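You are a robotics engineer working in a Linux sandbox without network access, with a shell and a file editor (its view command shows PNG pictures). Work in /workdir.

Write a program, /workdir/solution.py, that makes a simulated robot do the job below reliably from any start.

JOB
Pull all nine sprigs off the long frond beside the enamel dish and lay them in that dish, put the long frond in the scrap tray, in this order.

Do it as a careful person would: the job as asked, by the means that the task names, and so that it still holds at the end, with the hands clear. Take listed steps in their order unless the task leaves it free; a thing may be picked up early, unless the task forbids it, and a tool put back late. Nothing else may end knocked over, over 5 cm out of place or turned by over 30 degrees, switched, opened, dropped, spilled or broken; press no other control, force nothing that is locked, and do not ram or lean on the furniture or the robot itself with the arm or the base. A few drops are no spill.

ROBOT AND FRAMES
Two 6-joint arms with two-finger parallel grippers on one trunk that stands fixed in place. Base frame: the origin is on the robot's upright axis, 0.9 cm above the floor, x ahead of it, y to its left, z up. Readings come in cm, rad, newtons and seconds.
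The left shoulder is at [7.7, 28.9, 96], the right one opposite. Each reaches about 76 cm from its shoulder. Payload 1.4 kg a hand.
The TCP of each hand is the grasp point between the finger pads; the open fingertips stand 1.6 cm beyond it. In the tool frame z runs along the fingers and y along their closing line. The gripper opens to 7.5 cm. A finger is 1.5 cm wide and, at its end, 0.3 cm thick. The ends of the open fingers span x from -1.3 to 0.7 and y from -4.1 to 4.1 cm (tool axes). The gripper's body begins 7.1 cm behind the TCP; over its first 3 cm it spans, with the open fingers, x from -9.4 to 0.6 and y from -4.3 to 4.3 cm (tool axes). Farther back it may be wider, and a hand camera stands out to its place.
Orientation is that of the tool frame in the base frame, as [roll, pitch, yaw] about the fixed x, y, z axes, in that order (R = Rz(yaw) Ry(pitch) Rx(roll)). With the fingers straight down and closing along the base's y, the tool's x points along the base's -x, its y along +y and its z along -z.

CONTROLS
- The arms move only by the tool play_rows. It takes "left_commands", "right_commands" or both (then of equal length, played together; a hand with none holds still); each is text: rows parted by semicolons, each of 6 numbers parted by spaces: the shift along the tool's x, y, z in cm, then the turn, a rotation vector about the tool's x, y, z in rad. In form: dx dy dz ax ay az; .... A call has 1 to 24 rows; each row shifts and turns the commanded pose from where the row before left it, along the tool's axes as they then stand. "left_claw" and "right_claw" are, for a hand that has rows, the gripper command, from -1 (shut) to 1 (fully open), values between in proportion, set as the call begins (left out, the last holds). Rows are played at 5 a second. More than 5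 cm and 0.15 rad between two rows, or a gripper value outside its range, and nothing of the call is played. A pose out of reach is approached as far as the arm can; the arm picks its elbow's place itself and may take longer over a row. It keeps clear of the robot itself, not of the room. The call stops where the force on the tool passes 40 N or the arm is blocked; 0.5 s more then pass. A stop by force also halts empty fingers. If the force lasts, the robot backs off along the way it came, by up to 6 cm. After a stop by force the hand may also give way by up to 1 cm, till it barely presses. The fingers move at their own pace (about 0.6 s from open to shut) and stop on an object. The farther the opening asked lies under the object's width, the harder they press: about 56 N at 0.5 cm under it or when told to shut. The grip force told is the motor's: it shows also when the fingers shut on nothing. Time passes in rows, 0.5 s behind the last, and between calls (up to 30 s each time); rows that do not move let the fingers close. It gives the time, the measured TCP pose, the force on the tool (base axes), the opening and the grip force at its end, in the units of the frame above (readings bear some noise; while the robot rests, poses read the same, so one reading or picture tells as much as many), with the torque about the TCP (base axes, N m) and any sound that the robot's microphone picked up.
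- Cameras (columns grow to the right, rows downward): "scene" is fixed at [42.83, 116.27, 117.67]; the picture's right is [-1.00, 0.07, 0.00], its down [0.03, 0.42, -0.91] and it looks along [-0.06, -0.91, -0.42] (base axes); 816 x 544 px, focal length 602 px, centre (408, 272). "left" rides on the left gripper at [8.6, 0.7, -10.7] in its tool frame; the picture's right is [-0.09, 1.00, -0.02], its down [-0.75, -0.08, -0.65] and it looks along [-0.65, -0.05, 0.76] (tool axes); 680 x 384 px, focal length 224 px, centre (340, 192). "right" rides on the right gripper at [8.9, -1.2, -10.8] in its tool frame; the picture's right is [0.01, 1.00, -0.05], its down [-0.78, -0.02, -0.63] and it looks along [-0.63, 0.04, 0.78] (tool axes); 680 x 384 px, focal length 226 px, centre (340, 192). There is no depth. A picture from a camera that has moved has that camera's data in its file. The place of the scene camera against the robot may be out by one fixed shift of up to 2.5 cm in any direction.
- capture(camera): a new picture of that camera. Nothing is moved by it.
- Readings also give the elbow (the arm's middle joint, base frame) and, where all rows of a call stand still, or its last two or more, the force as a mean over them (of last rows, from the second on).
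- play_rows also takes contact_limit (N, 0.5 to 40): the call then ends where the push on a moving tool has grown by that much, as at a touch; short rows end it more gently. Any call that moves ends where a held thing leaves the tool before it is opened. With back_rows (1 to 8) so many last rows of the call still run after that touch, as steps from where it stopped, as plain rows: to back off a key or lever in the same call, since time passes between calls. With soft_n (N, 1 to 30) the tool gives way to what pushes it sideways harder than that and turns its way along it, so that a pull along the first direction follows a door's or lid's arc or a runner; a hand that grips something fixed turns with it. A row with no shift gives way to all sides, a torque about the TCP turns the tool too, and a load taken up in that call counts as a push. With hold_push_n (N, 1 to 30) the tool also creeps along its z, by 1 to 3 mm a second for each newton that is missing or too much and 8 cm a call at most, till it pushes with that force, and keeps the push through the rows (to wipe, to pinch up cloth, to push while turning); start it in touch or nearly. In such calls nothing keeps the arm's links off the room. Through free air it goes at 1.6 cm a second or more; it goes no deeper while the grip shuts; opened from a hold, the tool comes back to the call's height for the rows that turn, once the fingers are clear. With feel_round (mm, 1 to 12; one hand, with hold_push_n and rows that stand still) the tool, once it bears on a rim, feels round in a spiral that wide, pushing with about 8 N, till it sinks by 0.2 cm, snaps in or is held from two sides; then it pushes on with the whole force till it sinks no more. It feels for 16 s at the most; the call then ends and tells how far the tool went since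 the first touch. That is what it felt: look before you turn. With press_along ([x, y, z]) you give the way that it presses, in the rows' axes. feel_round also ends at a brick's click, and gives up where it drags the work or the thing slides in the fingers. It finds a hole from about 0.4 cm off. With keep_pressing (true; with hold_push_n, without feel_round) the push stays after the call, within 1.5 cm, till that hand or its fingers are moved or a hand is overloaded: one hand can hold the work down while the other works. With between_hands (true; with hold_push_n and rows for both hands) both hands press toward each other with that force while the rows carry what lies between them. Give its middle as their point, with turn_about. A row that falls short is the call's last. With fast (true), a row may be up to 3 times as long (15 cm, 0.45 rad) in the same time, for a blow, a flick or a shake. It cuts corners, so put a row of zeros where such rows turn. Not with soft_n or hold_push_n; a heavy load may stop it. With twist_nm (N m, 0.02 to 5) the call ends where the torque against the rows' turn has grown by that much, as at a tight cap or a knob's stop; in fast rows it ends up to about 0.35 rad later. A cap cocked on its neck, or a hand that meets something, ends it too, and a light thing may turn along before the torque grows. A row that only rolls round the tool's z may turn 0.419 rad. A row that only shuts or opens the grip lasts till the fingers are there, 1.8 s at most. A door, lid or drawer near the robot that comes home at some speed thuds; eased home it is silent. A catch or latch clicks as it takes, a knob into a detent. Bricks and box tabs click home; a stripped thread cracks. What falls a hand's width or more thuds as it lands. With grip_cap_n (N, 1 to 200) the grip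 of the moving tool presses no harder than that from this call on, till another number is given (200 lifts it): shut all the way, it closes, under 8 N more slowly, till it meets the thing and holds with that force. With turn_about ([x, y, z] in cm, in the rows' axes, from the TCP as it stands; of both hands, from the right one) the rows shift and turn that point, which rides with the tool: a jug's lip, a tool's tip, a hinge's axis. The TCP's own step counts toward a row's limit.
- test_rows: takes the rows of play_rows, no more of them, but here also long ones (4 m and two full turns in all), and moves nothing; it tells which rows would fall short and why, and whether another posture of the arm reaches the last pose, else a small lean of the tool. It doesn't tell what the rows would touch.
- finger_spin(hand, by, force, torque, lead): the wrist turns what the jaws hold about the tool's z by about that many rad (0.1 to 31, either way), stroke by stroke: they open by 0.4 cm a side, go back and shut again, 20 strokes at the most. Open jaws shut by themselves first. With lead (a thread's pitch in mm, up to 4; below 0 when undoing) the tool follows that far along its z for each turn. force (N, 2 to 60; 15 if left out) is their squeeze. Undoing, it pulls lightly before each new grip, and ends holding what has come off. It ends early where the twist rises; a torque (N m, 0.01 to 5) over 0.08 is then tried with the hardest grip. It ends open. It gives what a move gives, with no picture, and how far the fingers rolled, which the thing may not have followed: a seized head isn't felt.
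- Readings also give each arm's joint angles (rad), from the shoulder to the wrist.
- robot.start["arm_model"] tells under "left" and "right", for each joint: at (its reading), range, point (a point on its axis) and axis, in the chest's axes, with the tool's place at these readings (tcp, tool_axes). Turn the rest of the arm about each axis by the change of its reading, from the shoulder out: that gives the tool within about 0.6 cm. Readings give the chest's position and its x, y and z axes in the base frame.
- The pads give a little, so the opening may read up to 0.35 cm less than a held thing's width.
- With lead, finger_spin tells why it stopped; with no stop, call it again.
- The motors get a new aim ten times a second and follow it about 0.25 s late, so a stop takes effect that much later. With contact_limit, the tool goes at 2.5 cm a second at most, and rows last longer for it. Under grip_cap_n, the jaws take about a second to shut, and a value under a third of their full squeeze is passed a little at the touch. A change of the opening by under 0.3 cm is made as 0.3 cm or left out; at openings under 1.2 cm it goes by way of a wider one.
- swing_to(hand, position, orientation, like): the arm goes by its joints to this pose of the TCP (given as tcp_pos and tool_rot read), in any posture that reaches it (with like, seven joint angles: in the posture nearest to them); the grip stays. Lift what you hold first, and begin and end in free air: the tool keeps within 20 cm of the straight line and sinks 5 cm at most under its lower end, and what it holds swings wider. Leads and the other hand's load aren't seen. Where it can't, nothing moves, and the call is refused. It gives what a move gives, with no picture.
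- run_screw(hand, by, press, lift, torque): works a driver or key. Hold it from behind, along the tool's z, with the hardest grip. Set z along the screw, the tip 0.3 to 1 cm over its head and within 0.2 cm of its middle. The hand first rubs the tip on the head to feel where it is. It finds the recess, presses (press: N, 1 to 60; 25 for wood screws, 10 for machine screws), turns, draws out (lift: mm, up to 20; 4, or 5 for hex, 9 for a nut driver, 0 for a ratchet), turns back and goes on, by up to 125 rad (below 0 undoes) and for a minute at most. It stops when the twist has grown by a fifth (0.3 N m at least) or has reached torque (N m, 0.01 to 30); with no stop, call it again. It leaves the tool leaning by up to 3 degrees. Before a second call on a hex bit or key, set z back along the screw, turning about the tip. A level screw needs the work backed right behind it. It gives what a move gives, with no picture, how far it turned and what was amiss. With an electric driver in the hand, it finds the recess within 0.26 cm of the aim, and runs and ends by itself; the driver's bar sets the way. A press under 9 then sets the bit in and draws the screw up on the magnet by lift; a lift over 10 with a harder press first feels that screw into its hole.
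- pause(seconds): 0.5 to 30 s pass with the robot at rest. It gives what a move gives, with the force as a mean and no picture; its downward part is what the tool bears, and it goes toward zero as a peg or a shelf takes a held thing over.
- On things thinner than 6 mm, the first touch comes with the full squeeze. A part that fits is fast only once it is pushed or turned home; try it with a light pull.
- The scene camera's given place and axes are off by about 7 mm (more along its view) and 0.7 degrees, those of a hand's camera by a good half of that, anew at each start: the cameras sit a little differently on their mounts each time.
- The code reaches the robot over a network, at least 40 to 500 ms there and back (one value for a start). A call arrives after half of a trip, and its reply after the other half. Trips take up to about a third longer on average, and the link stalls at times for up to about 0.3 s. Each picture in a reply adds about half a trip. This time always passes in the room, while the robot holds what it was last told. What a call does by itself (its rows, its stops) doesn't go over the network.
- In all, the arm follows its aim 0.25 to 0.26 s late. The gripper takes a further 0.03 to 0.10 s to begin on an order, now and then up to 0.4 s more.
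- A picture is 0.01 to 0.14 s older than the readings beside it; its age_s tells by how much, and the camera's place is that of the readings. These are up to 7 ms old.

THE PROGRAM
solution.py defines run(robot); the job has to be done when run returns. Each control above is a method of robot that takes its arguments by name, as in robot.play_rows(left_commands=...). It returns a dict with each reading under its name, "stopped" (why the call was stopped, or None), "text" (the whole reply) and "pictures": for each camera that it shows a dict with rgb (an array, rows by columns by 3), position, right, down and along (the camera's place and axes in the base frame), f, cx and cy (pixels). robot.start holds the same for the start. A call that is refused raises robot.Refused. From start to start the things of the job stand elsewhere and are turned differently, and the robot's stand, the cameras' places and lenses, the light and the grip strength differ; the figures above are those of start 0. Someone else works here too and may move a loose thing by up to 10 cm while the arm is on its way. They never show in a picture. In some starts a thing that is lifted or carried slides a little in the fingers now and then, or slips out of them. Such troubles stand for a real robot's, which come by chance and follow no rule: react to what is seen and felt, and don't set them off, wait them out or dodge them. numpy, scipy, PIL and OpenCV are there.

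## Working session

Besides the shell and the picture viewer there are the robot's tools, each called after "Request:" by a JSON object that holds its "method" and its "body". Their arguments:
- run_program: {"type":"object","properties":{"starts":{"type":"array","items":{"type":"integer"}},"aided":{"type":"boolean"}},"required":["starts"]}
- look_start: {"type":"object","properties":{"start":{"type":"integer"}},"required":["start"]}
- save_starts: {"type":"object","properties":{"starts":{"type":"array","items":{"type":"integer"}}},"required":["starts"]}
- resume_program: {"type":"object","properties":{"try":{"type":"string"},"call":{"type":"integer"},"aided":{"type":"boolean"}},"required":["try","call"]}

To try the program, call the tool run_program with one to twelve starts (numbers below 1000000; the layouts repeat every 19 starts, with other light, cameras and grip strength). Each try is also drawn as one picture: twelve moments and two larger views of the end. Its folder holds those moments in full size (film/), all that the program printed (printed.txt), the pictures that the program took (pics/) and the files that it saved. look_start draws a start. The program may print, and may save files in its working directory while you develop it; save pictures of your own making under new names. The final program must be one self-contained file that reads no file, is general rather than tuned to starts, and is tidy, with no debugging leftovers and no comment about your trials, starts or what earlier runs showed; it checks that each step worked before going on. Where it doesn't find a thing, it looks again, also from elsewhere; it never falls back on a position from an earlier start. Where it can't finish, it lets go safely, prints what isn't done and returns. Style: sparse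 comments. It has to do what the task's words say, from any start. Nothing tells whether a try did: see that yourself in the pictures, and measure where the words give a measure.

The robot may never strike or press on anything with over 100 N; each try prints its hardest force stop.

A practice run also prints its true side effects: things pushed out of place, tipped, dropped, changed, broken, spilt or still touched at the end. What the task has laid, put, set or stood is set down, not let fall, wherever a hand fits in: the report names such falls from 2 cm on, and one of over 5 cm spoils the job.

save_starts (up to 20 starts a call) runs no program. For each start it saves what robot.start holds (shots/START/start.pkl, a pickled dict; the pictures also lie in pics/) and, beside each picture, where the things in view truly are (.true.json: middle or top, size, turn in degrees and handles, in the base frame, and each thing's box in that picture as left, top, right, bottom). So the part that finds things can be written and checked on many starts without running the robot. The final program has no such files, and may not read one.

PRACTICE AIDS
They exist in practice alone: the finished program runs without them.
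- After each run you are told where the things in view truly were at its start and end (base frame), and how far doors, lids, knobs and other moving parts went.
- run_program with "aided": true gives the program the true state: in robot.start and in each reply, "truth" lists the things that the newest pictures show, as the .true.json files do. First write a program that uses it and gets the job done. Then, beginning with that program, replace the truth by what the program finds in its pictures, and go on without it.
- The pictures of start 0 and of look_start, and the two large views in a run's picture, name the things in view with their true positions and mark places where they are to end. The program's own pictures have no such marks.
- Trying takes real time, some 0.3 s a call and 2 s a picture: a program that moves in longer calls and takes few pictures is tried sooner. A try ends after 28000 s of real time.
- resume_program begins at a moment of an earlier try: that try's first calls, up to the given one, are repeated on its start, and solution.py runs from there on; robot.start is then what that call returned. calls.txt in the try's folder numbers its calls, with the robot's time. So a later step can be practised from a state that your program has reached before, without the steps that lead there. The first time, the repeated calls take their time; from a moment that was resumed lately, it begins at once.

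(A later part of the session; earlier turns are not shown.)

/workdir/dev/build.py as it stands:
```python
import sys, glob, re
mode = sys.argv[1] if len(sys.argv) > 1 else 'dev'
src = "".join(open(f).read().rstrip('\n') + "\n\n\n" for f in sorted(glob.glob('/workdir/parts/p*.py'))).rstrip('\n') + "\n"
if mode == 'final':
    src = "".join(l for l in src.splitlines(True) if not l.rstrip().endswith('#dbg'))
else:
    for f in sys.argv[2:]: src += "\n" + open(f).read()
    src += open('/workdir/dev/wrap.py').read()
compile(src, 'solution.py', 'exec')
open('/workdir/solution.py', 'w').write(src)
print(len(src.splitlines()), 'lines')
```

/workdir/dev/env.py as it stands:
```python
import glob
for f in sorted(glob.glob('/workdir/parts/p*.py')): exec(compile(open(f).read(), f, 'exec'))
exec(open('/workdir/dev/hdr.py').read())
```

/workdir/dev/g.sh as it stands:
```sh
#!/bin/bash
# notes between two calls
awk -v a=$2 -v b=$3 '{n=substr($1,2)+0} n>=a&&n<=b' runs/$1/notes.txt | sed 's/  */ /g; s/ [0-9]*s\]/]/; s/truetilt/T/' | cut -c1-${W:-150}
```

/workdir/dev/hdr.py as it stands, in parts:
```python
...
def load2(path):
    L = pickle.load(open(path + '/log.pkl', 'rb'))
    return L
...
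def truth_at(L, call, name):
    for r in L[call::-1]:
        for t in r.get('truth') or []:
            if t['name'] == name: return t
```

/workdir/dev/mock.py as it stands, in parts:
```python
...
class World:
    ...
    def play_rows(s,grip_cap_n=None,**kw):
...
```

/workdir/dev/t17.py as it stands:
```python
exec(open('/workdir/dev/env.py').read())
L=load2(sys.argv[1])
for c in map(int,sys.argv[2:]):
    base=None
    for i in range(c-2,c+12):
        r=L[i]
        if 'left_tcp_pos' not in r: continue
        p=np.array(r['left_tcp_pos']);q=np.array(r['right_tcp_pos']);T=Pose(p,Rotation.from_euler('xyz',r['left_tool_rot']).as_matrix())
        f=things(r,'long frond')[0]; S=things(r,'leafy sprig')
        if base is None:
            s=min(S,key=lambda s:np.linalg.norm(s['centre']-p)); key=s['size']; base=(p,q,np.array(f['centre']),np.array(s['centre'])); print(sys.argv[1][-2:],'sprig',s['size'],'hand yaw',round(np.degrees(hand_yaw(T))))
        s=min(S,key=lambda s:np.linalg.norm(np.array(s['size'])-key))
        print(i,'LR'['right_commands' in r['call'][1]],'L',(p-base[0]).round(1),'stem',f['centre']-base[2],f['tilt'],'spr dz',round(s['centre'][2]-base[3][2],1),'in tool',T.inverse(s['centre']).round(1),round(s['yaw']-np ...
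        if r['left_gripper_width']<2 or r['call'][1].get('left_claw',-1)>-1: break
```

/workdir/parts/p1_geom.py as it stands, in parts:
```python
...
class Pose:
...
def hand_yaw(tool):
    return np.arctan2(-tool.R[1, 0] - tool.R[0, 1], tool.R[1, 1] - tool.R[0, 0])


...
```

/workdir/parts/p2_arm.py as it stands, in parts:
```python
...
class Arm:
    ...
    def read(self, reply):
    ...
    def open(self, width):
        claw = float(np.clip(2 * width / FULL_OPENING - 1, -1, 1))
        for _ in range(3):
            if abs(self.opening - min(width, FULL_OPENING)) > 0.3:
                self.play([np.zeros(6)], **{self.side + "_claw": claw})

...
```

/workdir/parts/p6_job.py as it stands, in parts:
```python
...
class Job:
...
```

```bash
cd /workdir; python3 dev/t17.py runs/031_start101 138 187| head -13; python3 dev/t17.py runs/031_start109 243; python3 dev/t17.py runs/031_start99 438 | head -6;python3 dev/t17.py runs/031_start112 134 | head -8; for x in "101 131 141" "109 236 244" "99 430 440" "112 126 138"; do bash dev/g.sh 031_start$x | grep -e sight -e line_up -e FORCE| tail -3; done; cat dev/t31.py
```

```text
01 sprig [4.4, 6.5, 1.8] hand yaw 39
136 L L [0. 0. 0.] stem [0. 0. 0.] 1 spr dz 0.0 in tool [-1.7  0.5  1. ] 69 1 5.89 0.1 
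137 L L [ 0.4 -0.3  0.3] stem [0. 0. 0.] 1 spr dz 0.0 in tool [-1.5  1.   1.3] 69 1 5.89 0.0 
139 L L [ 0.2 -0.2  0.4] stem [0. 0. 0.] 1 spr dz 0.1 in tool [-1.5  0.7  1.2] 69 2 4.05 2.0  pop
140 L L [ 0.2 -0.2  0.4] stem [0. 0. 0.] 1 spr dz 0.1 in tool [-1.5  0.7  1.2] 69 2 4.05 2.1 
141 L L [1.4 1.6 0.4] stem [0.2 0.1 0. ] 1 spr dz 0.2 in tool [0.4 1.  0.6] 82 1 3.78 4.0 
142 R L [1.4 1.6 0.4] stem [ 0.9 -5.3 -0.4] 1 spr dz -4.5 in tool [2.8 0.  4.8] 84 0 1.92 0.0 
01 sprig [5.4, 6.6, 1.8] hand yaw 41
185 L L [0. 0. 0.] stem [0. 0. 0.] 1 spr dz 0.0 in tool [-0.8  1.3  0.5] 73 1 7.49 0.0 
186 L L [-0.2  0.1 -0.1] stem [0. 0. 0.] 1 spr dz 0.0 in tool [-0.9  1.1  0.4] 73 1 7.49 0.0 
188 L L [-0.3  0.2 -0.2] stem [0.1 0.  0. ] 1 spr dz 0.0 in tool [-0.9  0.9  0.3] 73 1 4.62 2.2  pop
189 L L [-0.3  0.2 -0.2] stem [0.1 0.  0. ] 1 spr dz 0.0 in tool [-0.9  0.9  0.3] 73 1 4.62 1.3 
190 L L [ 1.   2.1 -0.1] stem [0.1 0.  0. ] 1 spr dz 0.1 in tool [-0.9  0.9  0.3] 73 1 4.62 1.7 
09 sprig [5.6, 7.2, 1.8] hand yaw 40
242 L L [0. 0. 0.] stem [0. 0. 0.] 1 spr dz 0.0 in tool [-1.2  0.2 -0.2] 68 2 4.7 1.0 
243 L L [0. 0. 0.] stem [0. 0. 0.] 2 spr dz 0.0 in tool [-1.2  0.2 -0.2] 68 2 4.7 0.6 
244 L L [-0.1 -0.1  1.9] stem [0.  0.  0.1] 1 spr dz -4.2 in tool [0.5 2.7 5.2] 93 0 1.45 0.1  pop
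99 sprig [6.1, 8.1, 1.8] hand yaw 13
436 L L [0. 0. 0.] stem [0. 0. 0.] 0 spr dz 0.0 in tool [-0.8  1.6 -0.3] 74 0 7.47 0.0 
438 L L [ 0.1  0.1 -0.2] stem [ 0.   0.  -0.1] 0 spr dz -0.1 in tool [-0.7  1.6 -0.3] 74 0 4.71 2.0 
439 L L [ 0.1  0.1 -0.2] stem [ 0.   0.  -0.1] 0 spr dz -0.1 in tool [-0.7  1.6 -0.3] 74 0 4.71 1.3 
440 L L [-0.   0.3  1.1] stem [-0.1  0.1  0.2] 1 spr dz -4.4 in tool [0.1 1.8 5.6] 96 5 3.81 0.1  pop
441 L L [ 0.5  2.7 -0.5] stem [-0.1  0.1  0.2] 1 spr dz -4.4 in tool [ 0.6 -2.3  4.1] 98 5 0.0 11.8 
12 sprig [4.4, 6.5, 1.8] hand yaw 27
132 L L [0. 0. 0.] stem [0. 0. 0.] 1 spr dz 0.0 in tool [-0.9  0.2  0.8] 67 1 5.87 0.0 
134 L L [ 0.2  0.1 -0.1] stem [ 0.1 -0.1 -0.1] 1 spr dz 0.0 in tool [-0.6  0.1  0.7] 67 1 3.92 1.6 
135 L L [ 0.1  0.1 -0.1] stem [ 0.1 -0.1 -0.1] 1 spr dz 0.0 in tool [-0.8  0.2  0.7] 67 1 3.92 1.9 
136 L L [-0.1  0.2  0.9] stem [-0.1  0.1  0.5] 3 spr dz 1.0 in tool [-0.8  0.2  0.7] 68 3 3.92 2.5 
137 L L [1.2 1.  1.5] stem [0.8 0.7 0.8] 4 spr dz 1.6 in tool [-0.5 -0.1  0.6] 67 4 3.94 2.6 
138 R L [1.9 2.1 1.6] stem [-0.7 -0.9  0. ] 2 spr dz -4.0 in tool [2.6 0.6 5.7] 75 0 2.9 0.0  pop
139 L L [ 1.6  1.8 -0.2] stem [-0.7 -0.9  0. ] 2 spr dz -4.0 in tool [1.8 0.8 4.1] 75 0 0.0 14.4 
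[134] line_up 0.0 [-0.04 -0.26 0.12] [ 0.2 -1. -0.4]
[138] sight 0.96 x [-0.01 0.08 0.05] [ 0.3 0.1 -0.1] ERR [ 0.29 -1.41 0.84] yaw 0.5 T 1 tilt [-0.7 0.5]
[138] line_up 0.0 [-0.2 -0.15 -0.02] [-0.1 -0.8 -0.1]
[237] line_up 0.0 [0. 0.2 0.13] [-0.2 -0.1 -0.3]
[241] sight 0.96 x [0. 0. 0.04] [ 0. 0. -0.] ERR [ 0.26 -0.24 -0.08] yaw -5.0 T 1 tilt [-0.7 0. ]
[241] line_up 0.0 [-0.05 -0.06 0.04] [ 0.1 -0.1 -0. ]
[435] line_up 0.0 [ 0.19 -0.16 -0.07] [ 0. 1. -0.5]
[437] sight 0.94 x [ 0.06 -0.13 -0.04] [-0.5 0. -0.1] ERR [ 1.02 -1.45 0.12] yaw -1.8 T 0 tilt [-0.6 -2.9]
[437] line_up 0.0 [ 0.13 -0.09 -0. ] [ 0.1 1.1 -0.5]
[129] line_up 3.6 [-0.18 0.06 -0.34] [-0.4 0.4 -0. ]
[133] sight 0.97 x [ 0. 0.3 -0.02] [ 0.4 -0.1 -0.2] ERR [ 0.89 -0.36 0.58] yaw 2.7 T 1 tilt [-0.3 -0.1]
[133] line_up 0.0 [-0.15 -0.05 0.04] [ 0.2 -0.3 -0.3]
exec(open('/workdir/dev/env.py').read())
from scipy.spatial import ConvexHull
G=pickle.load(open('v/grips.pkl','rb'))
def surface(P,n=12):
    H=ConvexHull(P);w=np.array([(i,j,n-i-j) for i in range(n+1) for j in range(n+1-i)])/n
    return np.einsum('wk,skd->swd',w,P[H.simplices]).reshape(-1,3)
ims=[];k=26
for g in sorted(G,key=lambda g:(g['sprig'],(g['yaw']+90)%180)):
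    if g['sprig'] not in map(int,sys.argv[1]): continue
    P=np.vstack([g['leaves'],lifted(SPRIG_ROOTS[g['sprig']],.3)]);Q=Pose(*g['rel']).inverse(surface(P,24))
    im=np.zeros((150,220,3),np.uint8);px=lambda q:np.int32((np.asarray(q)[...,[0,2]]+[4.5,3.2])*k)
    cv2.fillConvexPoly(im,np.int32(convex(px(Q))),(50,50,50))
    for s,c in((-1,0),(1,2)):
        for d,v in((.6,110),(.25,255)):
            m=np.zeros(im.shape[:2],np.uint8);cv2.fillConvexPoly(m,np.int32(convex(px(Q[s*Q[:,1]>(s*Q[:,1]).max()-d]))),1);im[m>0,c]=v
    cv2.polylines(im,[px([[.7,0,-3],[.7,0,1.6],[-.1,0,1.6],[-1.3,0,0],[-4,0,-3]])],False,(0,255,0))
    cv2.putText(im,f"{g['sprig']} {g['run']} {g['yaw']:.0f} w{np.ptp(Q[:,1]):.1f} c{(Q[:,1].max()+Q[:,1].min())/2:.1f}",(2,14),0,.5,(255,255,255));cv2.putText(im,' '.join(g['W'][:3]),(2,144),0,.5,(0,0,255) if g['lost'] else (255,255,255));ims.append(im)
sheet(ims,7)
```

```bash
cd /workdir; cp v/grips.pkl v/grips_old.pkl; python3 dev/t30.py runs/031* > /tmp/o; python3 dev/t31.py 02467; python3 - <<'E'
exec(open('/workdir/dev/env.py').read())
L=load2('/workdir/runs/031_start101')
for i in (139,140,141,142): print(L[i]['call'][1],L[i]['left_contact_force'],[l for l in L[i]['text'].splitlines() if l[:5] in('heard','stopp')])
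E
```

```text
{'left_commands': '0.00000 0.00000 0.00000 0.00000 0.00000 0.00000; 0.00000 0.00000 0.00000 0.00000 0.00000 0.00000; 0.00000 0.00000 0.00000 0.00000 0.00000 0.00000; 0.00000 0.00000 0.00000 0.00000 0.00000 0.00000', 'grip_cap_n': 1.5, 'left_claw': -1} [0.8, 0.2, -0.3] ['heard: pop']
{'left_commands': '0.00000 0.00000 0.00000 0.00000 0.00000 0.00000; 0.00000 0.00000 0.00000 0.00000 0.00000 0.00000'} [-0.2, 0.1, 0.3] []
{'left_commands': '-0.71452 0.29961 0.19976 -0.00132 -0.00111 0.00074; -0.71407 0.29987 0.20095 -0.00132 -0.00111 0.00074; -0.71362 0.30014 0.20213 -0.00132 -0.00111 0.00074; 0.01008 0.00144 0.03325 -0.00537 -0.00001 0.00154'} [-1.7, 0.7, 0.0] ['stopped in row 4 (left hand): the held thing left the tool; the commanded pose is now the measured one']
{'right_commands': '-1.92082 -0.84034 -0.56109 -0.00999 0.00002 0.02409; -1.94042 -0.78819 -0.56926 -0.01001 -0.00002 0.02408; -1.95878 -0.73550 -0.57685 -0.01003 -0.00006 0.02407; -1.97588 -0.68233 -0.58383 -0.01005 -0.00011 0.02406; -1.99172 -0.62869 -0.59020 -0.01006 -0.00015 0.02405; -2.00628 -0.57463 -0.59596 -0.01008 -0.00019 0.02405; -2.01956 -0.52019 -0.60110 -0.01010 -0.00023 0.02404; -2.03155 -0.46540 -0.60561 -0.01012 -0.00028 0.02403'} [-0.4, 0.9, 0.5] ['stopped in row 3 (left hand): the held thing left the tool; the commanded pose is now the measured one']
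```

View /workdir/v/a.png

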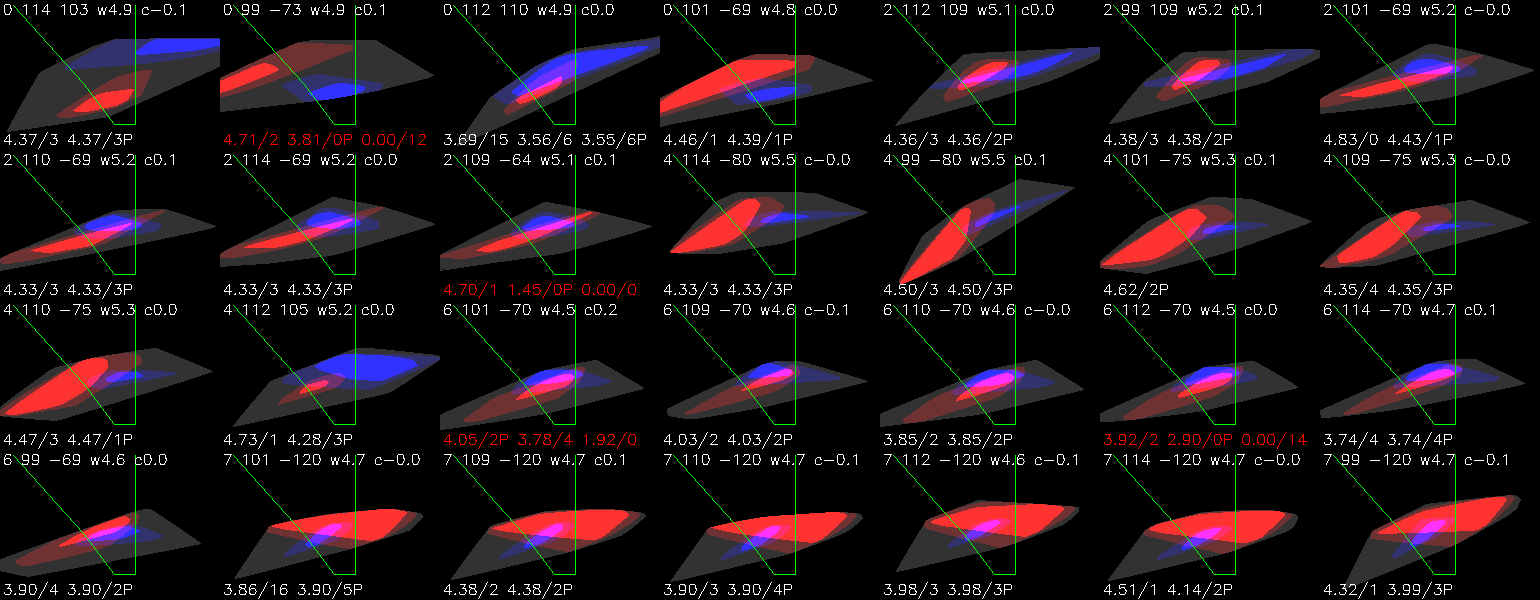

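```bash
cd /workdir; cat dev/e11.py | head -20; cat > dev/e13.py <<'E'
RESUME=('031_start109',241)
def run(robot):
    job=Job(robot);STATE['job']=job;a=job.left;Z='0 0 0 0 0 0'
    def go(n=2,**k):
        r=robot.play_rows(left_commands=';'.join([Z]*n),**k);return f"{r['left_gripper_width']}/{r['left_gripper_force']}"+'P'*('pop' in r['text'])
    for rep in range(3):
        for cap,w in((1.5,0),(2.5,0),(3.5,0),(5,4.3),(200,4.3)):
            print(cap,w,go(4,grip_cap_n=cap,left_claw=w/3.75-1),go(),go(),go(),'|',go(1,left_claw=6.2/3.75-1))
E
python3 dev/build.py dev dev/e13.py
```

```text
RESUME = ('023_start84', 139)
def trial(job, k, cap, names):
    arm = job.left; P = job.frond_pose; right = job.right
    key = min((t for t in TRUTH if isinstance(t, tuple)), key=lambda t: np.linalg.norm(TRUTH[t]['centre'] - arm.pose.p))
    root = P(lifted(SPRIG_ROOTS[k], .3)); axis = P.R @ lifted(unit(SPRIG_MIDDLES[k] - SPRIG_ROOTS[k]))
    q0 = job.right.pose.p; p0 = arm.pose.p; B = np.array([axis, np.cross(UP, axis), UP]); f0 = np.array(TRUTH['long frond']['centre'])
    def show(tag):
        r = LOG[-1]; s = TRUTH[key]; f = TRUTH['long frond']; heard = ''.join(l[6:] for l in r['text'].splitlines() if l.startswith('heard'))
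        note('X', tag, f"{r['left_gripper_width']}/{r['left_gripper_force']}", 'in tool', arm.pose.inverse(s['centre']).round(1), s['yaw'], s['tilt'], 'stem', f['centre'] - f0, f['yaw'], f['tilt'], heard)
        return heard
    arm.grip(cap); show(f'sprig {k} cap {cap}')
    home = arm.aim; rhome = right.aim; side = np.sign(SPRIG_MIDDLES[k, 1]) or 1
    moves = {'yaw back': lambda s: home.turned(side * .4 * s * UP, root), 'twist': lambda s: home.turned(.45 * s * axis, root), 'twist-': lambda s: home.turned(-.45 * s * axis, root),
            'pull': lambda s: home.shifted(4 * s * axis), 'lift': lambda s: home.shifted(3 * s * UP),
            'strip': lambda s: home.shifted(3 * s * P.R[:, 0]),
            'Rraise': lambda s: rhome.shifted(4 * s * UP), 'Rroll': lambda s: rhome.turned(side * .4 * s * P.R[:, 0], root)}
    pops = arm.pops
    for name in names:
        a = right if name[0] == 'R' else arm
        for s in np.linspace(0, 1, 5)[1:]:
1853 lines
```

Request:
{"method": "resume_program", "body": {"try": "031_start109", "call": 241}}

```text
start 109: the program ran to its end; ended at 543 s after 75 calls; force stops 0; side effects: long frond is still touched; picture: runs/032_start109/film.png
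truly, at the start (base frame, cm): enamel dish middle [46.1, 15.4, 76.3], turned 100.0 degrees; leafy sprig middle [50.5, -31.0, 75.7], turned 75.0 degrees; leafy sprig middle [41.8, -29.2, 75.7], turned 75.0 degrees; leafy sprig middle [52.0, -23.6, 75.7], turned 75.0 degrees; leafy sprig middle [43.9, -21.8, 75.7], turned 75.0 degrees; leafy sprig middle [53.6, -16.0, 75.7], turned 75.0 degrees; leafy sprig middle [46.8, -14.0, 75.7], turned 75.0 degrees; leafy sprig middle [55.2, -9.6, 75.7], turned 75.0 degrees; leafy sprig middle [49.1, -7.4, 75.7], turned 75.0 degrees; leafy sprig middle [53.0, -3.2, 75.7], turned 75.0 degrees; long frond middle [48.1, -22.8, 75.1], turned 75.0 degrees; scrap tray top [46.2, 57.1, 75.2], turned 81.0 degrees
truly, at the end (base frame, cm): enamel dish middle [46.1, 15.4, 76.3], turned 100.0 degrees; leafy sprig middle [50.7, 0.1, 80.3], turned 108.0 degrees; leafy sprig middle [42.4, -3.1, 80.3], turned 108.0 degrees; leafy sprig middle [48.0, 7.1, 80.1], turned 108.0 degrees; leafy sprig middle [42.5, 14.4, 76.4], turned -10.0 degrees; leafy sprig middle [48.5, 17.5, 76.1], turned 100.0 degrees; leafy sprig middle [40.1, 19.5, 76.1], turned 81.0 degrees; leafy sprig middle [46.5, 23.4, 76.3], turned 89.0 degrees; leafy sprig middle [50.0, 27.2, 76.2], turned 11.0 degrees; leafy sprig middle [40.7, 24.6, 76.1], turned 168.0 degrees; long frond middle [44.3, 5.7, 79.4], turned 108.0 degrees; scrap tray top [46.2, 57.1, 75.2], turned 81.0 degrees; steel bowl middle [74.6, 24.7, 81.4], turned 100.0 degrees; large steel basin middle [85.4, -13.4, 82.2], turned 46.0 degrees
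1.5 0 4.55/2.3 4.55/1.9 4.55/2.1 4.55/2.2 | 6.23/0.1
2.5 0 4.03/16.1 4.06/6.2 4.06/6.4 4.03/6.6 | 6.23/0.1
3.5 0 4.29/3.6 4.29/4.0 4.29/3.8 4.29/3.7 | 6.18/0.1
5 4.3 4.35/3.6 4.35/3.6 4.35/3.0 4.35/2.8 | 6.26/0.0
200 4.3 4.32/3.6 4.32/3.7 4.32/2.9 4.32/3.2 | 6.21/0.0
1.5 0 4.73/1.5 4.73/1.4 4.73/0.9 4.73/1.1 | 6.23/0.0
2.5 0 4.32/3.8 4.32/3.7 4.32/3.4 4.32/3.5 | 6.21/0.1
3.5 0 4.41/2.9 4.41/2.8 4.41/3.4 4.41/2.8 | 6.21/0.1
5 4.3 4.38/2.8 4.32/3.0 4.32/3.1 4.32/3.1 | 6.23/0.1
200 4.3 4.23/4.4 4.23/4.2 4.23/4.5 4.23/4.8 | 6.23/0.1
1.5 0 4.76/1.5 4.76/1.0 4.76/1.3 4.76/1.4 | 6.26/0.1
2.5 0 4.15/9.1 4.06/6.3 4.06/6.4 4.06/6.4 | 6.18/0.1
3.5 0 4.29/3.4 4.29/3.8 4.29/3.7 4.29/3.8 | 6.18/0.1
5 4.3 4.29/1.9 4.32/3.9 4.32/3.6 4.32/3.5 | 6.21/0.1
200 4.3 4.29/1.7 4.32/3.4 4.32/2.6 4.32/2.7 | 6.23/0.0
```

```bash
cd /workdir; cat > dev/t37.py <<'E'
exec(open('/workdir/dev/env.py').read())
run,side=sys.argv[1:3];L=load2('runs/'+run);o='left' if side=='right' else 'right'
for i in range(int(sys.argv[3]),int(sys.argv[4])+1):
    r=L[i]
    if 'left_tcp_pos' not in r: continue
    T=Pose(r[side+'_tcp_pos'],Rotation.from_euler('xyz',r[side+'_tool_rot']).as_matrix());f=truth_at(L,i,'long frond')
    print(i,'LR'['right_commands' in r['call'][1]],*T.p.round(1),'yaw',round(np.degrees(hand_yaw(T))),'w',r[side+'_gripper_width'],'F',*r[side+'_contact_force'],'T',*r[side+'_torque'],'other',*np.round(r[o+'_tcp_pos']).astype(int),'F',round(np.linalg.norm(r[o+'_contact_force'])),'stem',*f['centre'],f['tilt'])
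print(r[side+'_joint angles'],T.R[:,2],r[side+'_elbow'])
E
python3 dev/t37.py 031_start110 right 282 288;python3 dev/t37.py 031_start110 right 342 346;  python3 dev/t37.py 031_start99 left 408 413; bash dev/g.sh 031_start99 398 413;python3 dev/t37.py 031_start101 left 389 398;  bash dev/g.sh 031_start101 383 399
```

```text
283 L 45.0 -40.6 81.1 yaw -90 w 0.43 F -0.8 1.2 -0.2 T -0.01 -0.03 0.0 other 41 4 89 F 0 stem 47.4 -24.9 80.9 1
284 R 44.0 -10.1 81.7 yaw -63 w 0.43 F -1.5 -0.9 0.6 T 0.0 0.04 0.02 other 41 4 89 F 1 stem 38.7 3.8 82.2 2
285 R 44.5 -10.2 80.5 yaw -65 w 0.43 F 1.9 -1.5 -1.1 T 0.02 0.04 -0.03 other 41 4 89 F 1 stem 39.6 3.8 80.1 2
286 R 44.0 -9.5 80.4 yaw -65 w 0.43 F -1.3 -1.4 -0.3 T 0.0 0.02 0.03 other 41 4 89 F 1 stem 39.1 4.5 80.0 3
287 L 44.0 -9.5 80.4 yaw -65 w 0.43 F 0.5 -1.2 0.5 T -0.01 0.0 -0.01 other 42 4 85 F 1 stem 39.1 4.5 80.0 3
343 L 44.8 -41.0 81.1 yaw -91 w 0.43 F -0.2 0.3 0.0 T -0.04 0.03 0.01 other 37 4 88 F 1 stem 47.2 -25.2 80.6 2
344 R 37.9 -5.3 82.6 yaw -52 w 0.43 F -3.1 -2.3 0.7 T -0.1 0.07 -0.01 other 37 4 88 F 1 stem 30.0 7.2 82.8 3
345 R 38.1 -5.3 81.5 yaw -53 w 0.43 F -1.6 -1.7 0.6 T -0.04 0.05 -0.03 other 37 4 88 F 0 stem 30.2 7.1 80.9 4
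346 R 37.9 -4.4 81.5 yaw -53 w 0.43 F 0.8 0.5 -0.5 T -0.02 -0.02 0.02 other 37 4 88 F 0 stem 29.9 8.2 80.6 4
[0.321, 0.983, 0.0, 1.4, 1.063, 0.82, 1.129] [-0.42  0.58 -0.7 ] [28.69, -22.39, 110.69]
409 L 48.4 -6.2 84.6 yaw -137 w 6.18 F 3.0 -2.5 0.7 T 0.02 0.07 -0.03 other 47 -13 80 F 2 stem 41.8 1.2 79.3 1
410 L 48.1 -6.0 84.5 yaw -138 w 6.18 F 1.7 -0.1 -0.1 T -0.01 -0.01 0.02 other 47 -13 80 F 1 stem 41.8 1.2 79.2 1
411 L 48.3 -6.2 83.0 yaw -137 w 6.18 F -1.2 1.1 6.2 T 0.17 0.16 -0.04 other 47 -14 79 F 2 stem 41.9 0.7 77.7 4
412 L 48.2 -6.4 82.8 yaw -137 w 6.18 F 0.3 2.9 12.1 T 0.31 0.38 -0.06 other 47 -14 79 F 4 stem 41.9 0.7 77.8 6
413 L 48.5 -6.2 84.9 yaw -137 w 6.18 F -1.9 0.1 -0.4 T -0.01 -0.03 0.03 other 47 -13 80 F 1 stem 42.2 1.2 79.0 3
[0.607, 0.895, 0.0, 1.131, 0.778, 0.991, -1.688] [-0.09 -0.61 -0.79] [24.59, 17.09, 112.5]
[399] sight 0.89 x [ 0.31 -0.28 -0.15] [ 0.7 -0.1 -0.2] ERR [-0.61 -2.42 0.56] yaw -0.8 T 0 tilt [-0.1 0.9]
[399] plan 0 19.76
[399] MEET left [0] cost 10.88 at [-9. 3. 4.57] 108.59 tips [ 8.09 -3.04 -0.66] 115.12 [-0.5 0.3] w 4.93 6.16
[408] sight 0.89 x [0.19 0.66 0.23] [-1.3 0.6 -1. ] ERR [ 0.47 -1.12 0.99] yaw -1.9 T 1 tilt [-1.4 -0.5]
[408] line_up 3.6 [0.45 0.44 0.02] [ 0.5 -0.3 -1. ]
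[411] SHORT left [ 0.31 -0.12 2.2 ] 0.37
[412] SHORT left [ 0.59 -0.41 3.98] 0.37
[413] SETBACK the left hand met something
390 L 35.7 57.9 81.5 yaw 115 w 0.34 F -0.1 1.0 0.5 T 0.01 0.03 0.0 other 34 -39 96 F 1 stem 35.8 56.4 82.0 6
391 L 35.4 58.0 81.4 yaw 115 w 0.34 F 0.8 -0.2 -0.1 T -0.01 0.03 0.0 other 34 -39 96 F 0 stem 35.6 56.5 81.9 6
392 L 35.5 58.0 77.1 yaw 115 w 0.34 F -0.6 -0.2 -0.3 T 0.0 0.04 0.01 other 34 -39 96 F 1 stem 35.6 56.5 77.6 6
393 L 35.4 58.0 76.9 yaw 115 w 0.34 F 0.4 -0.5 0.5 T -0.04 -0.01 0.0 other 34 -39 96 F 1 stem 35.6 56.5 77.4 5
394 L 35.5 58.0 76.8 yaw 115 w 0.34 F -1.2 -1.7 2.3 T -0.03 0.04 0.0 other 34 -39 96 F 1 stem 35.6 56.5 77.4 5
395 L 35.5 58.0 76.8 yaw 114 w 0.34 F -0.9 -0.9 2.6 T -0.01 0.02 0.02 other 34 -39 96 F 1 stem 35.6 56.5 77.4 5
396 L 35.4 58.0 76.8 yaw 114 w 0.34 F -2.1 -0.3 4.5 T -0.02 0.01 0.03 other 34 -39 96 F 1 stem 35.6 56.5 77.4 5
397 L 35.5 58.0 76.8 yaw 114 w 0.34 F -0.7 -0.4 3.0 T -0.01 0.05 0.0 other 34 -39 96 F 1 stem 35.6 56.5 77.4 5
398 L 35.7 58.1 76.9 yaw 114 w 1.96 F 0.5 -1.1 0.3 T 0.01 0.01 0.01 other 34 -39 96 F 1 stem 35.8 56.6 74.8 0
[-0.735, 0.614, 0.0, 1.909, 0.368, 1.868, 1.223] [-0.02  0.37 -0.93] [18.8, 41.61, 117.6]
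[386] SHORT left [ 1.26 -0.52 0.5 ] 0.06
[389] tray ERR [-0.21 1.27 0.35] yaw 1.1 T 0 stem ERR [ 0.09 1.25 -1.2 ] yaw 1.1 truetilt 6
[397] touched True 0.42
[397] stem ERR [-0.26 1.79 -1.09] yaw 0.7 T 5
[399] == locate_frondTraceback (most recent call last):
  File "/workdir/dev/t37.py", line 8, in <module>
    print(r[side+'_joint angles'],T.R[:,2],r[side+'_elbow'])
          ~^^^^^^^^^^^^^^^^^^^^^^
KeyError: 'right_joint angles'
```

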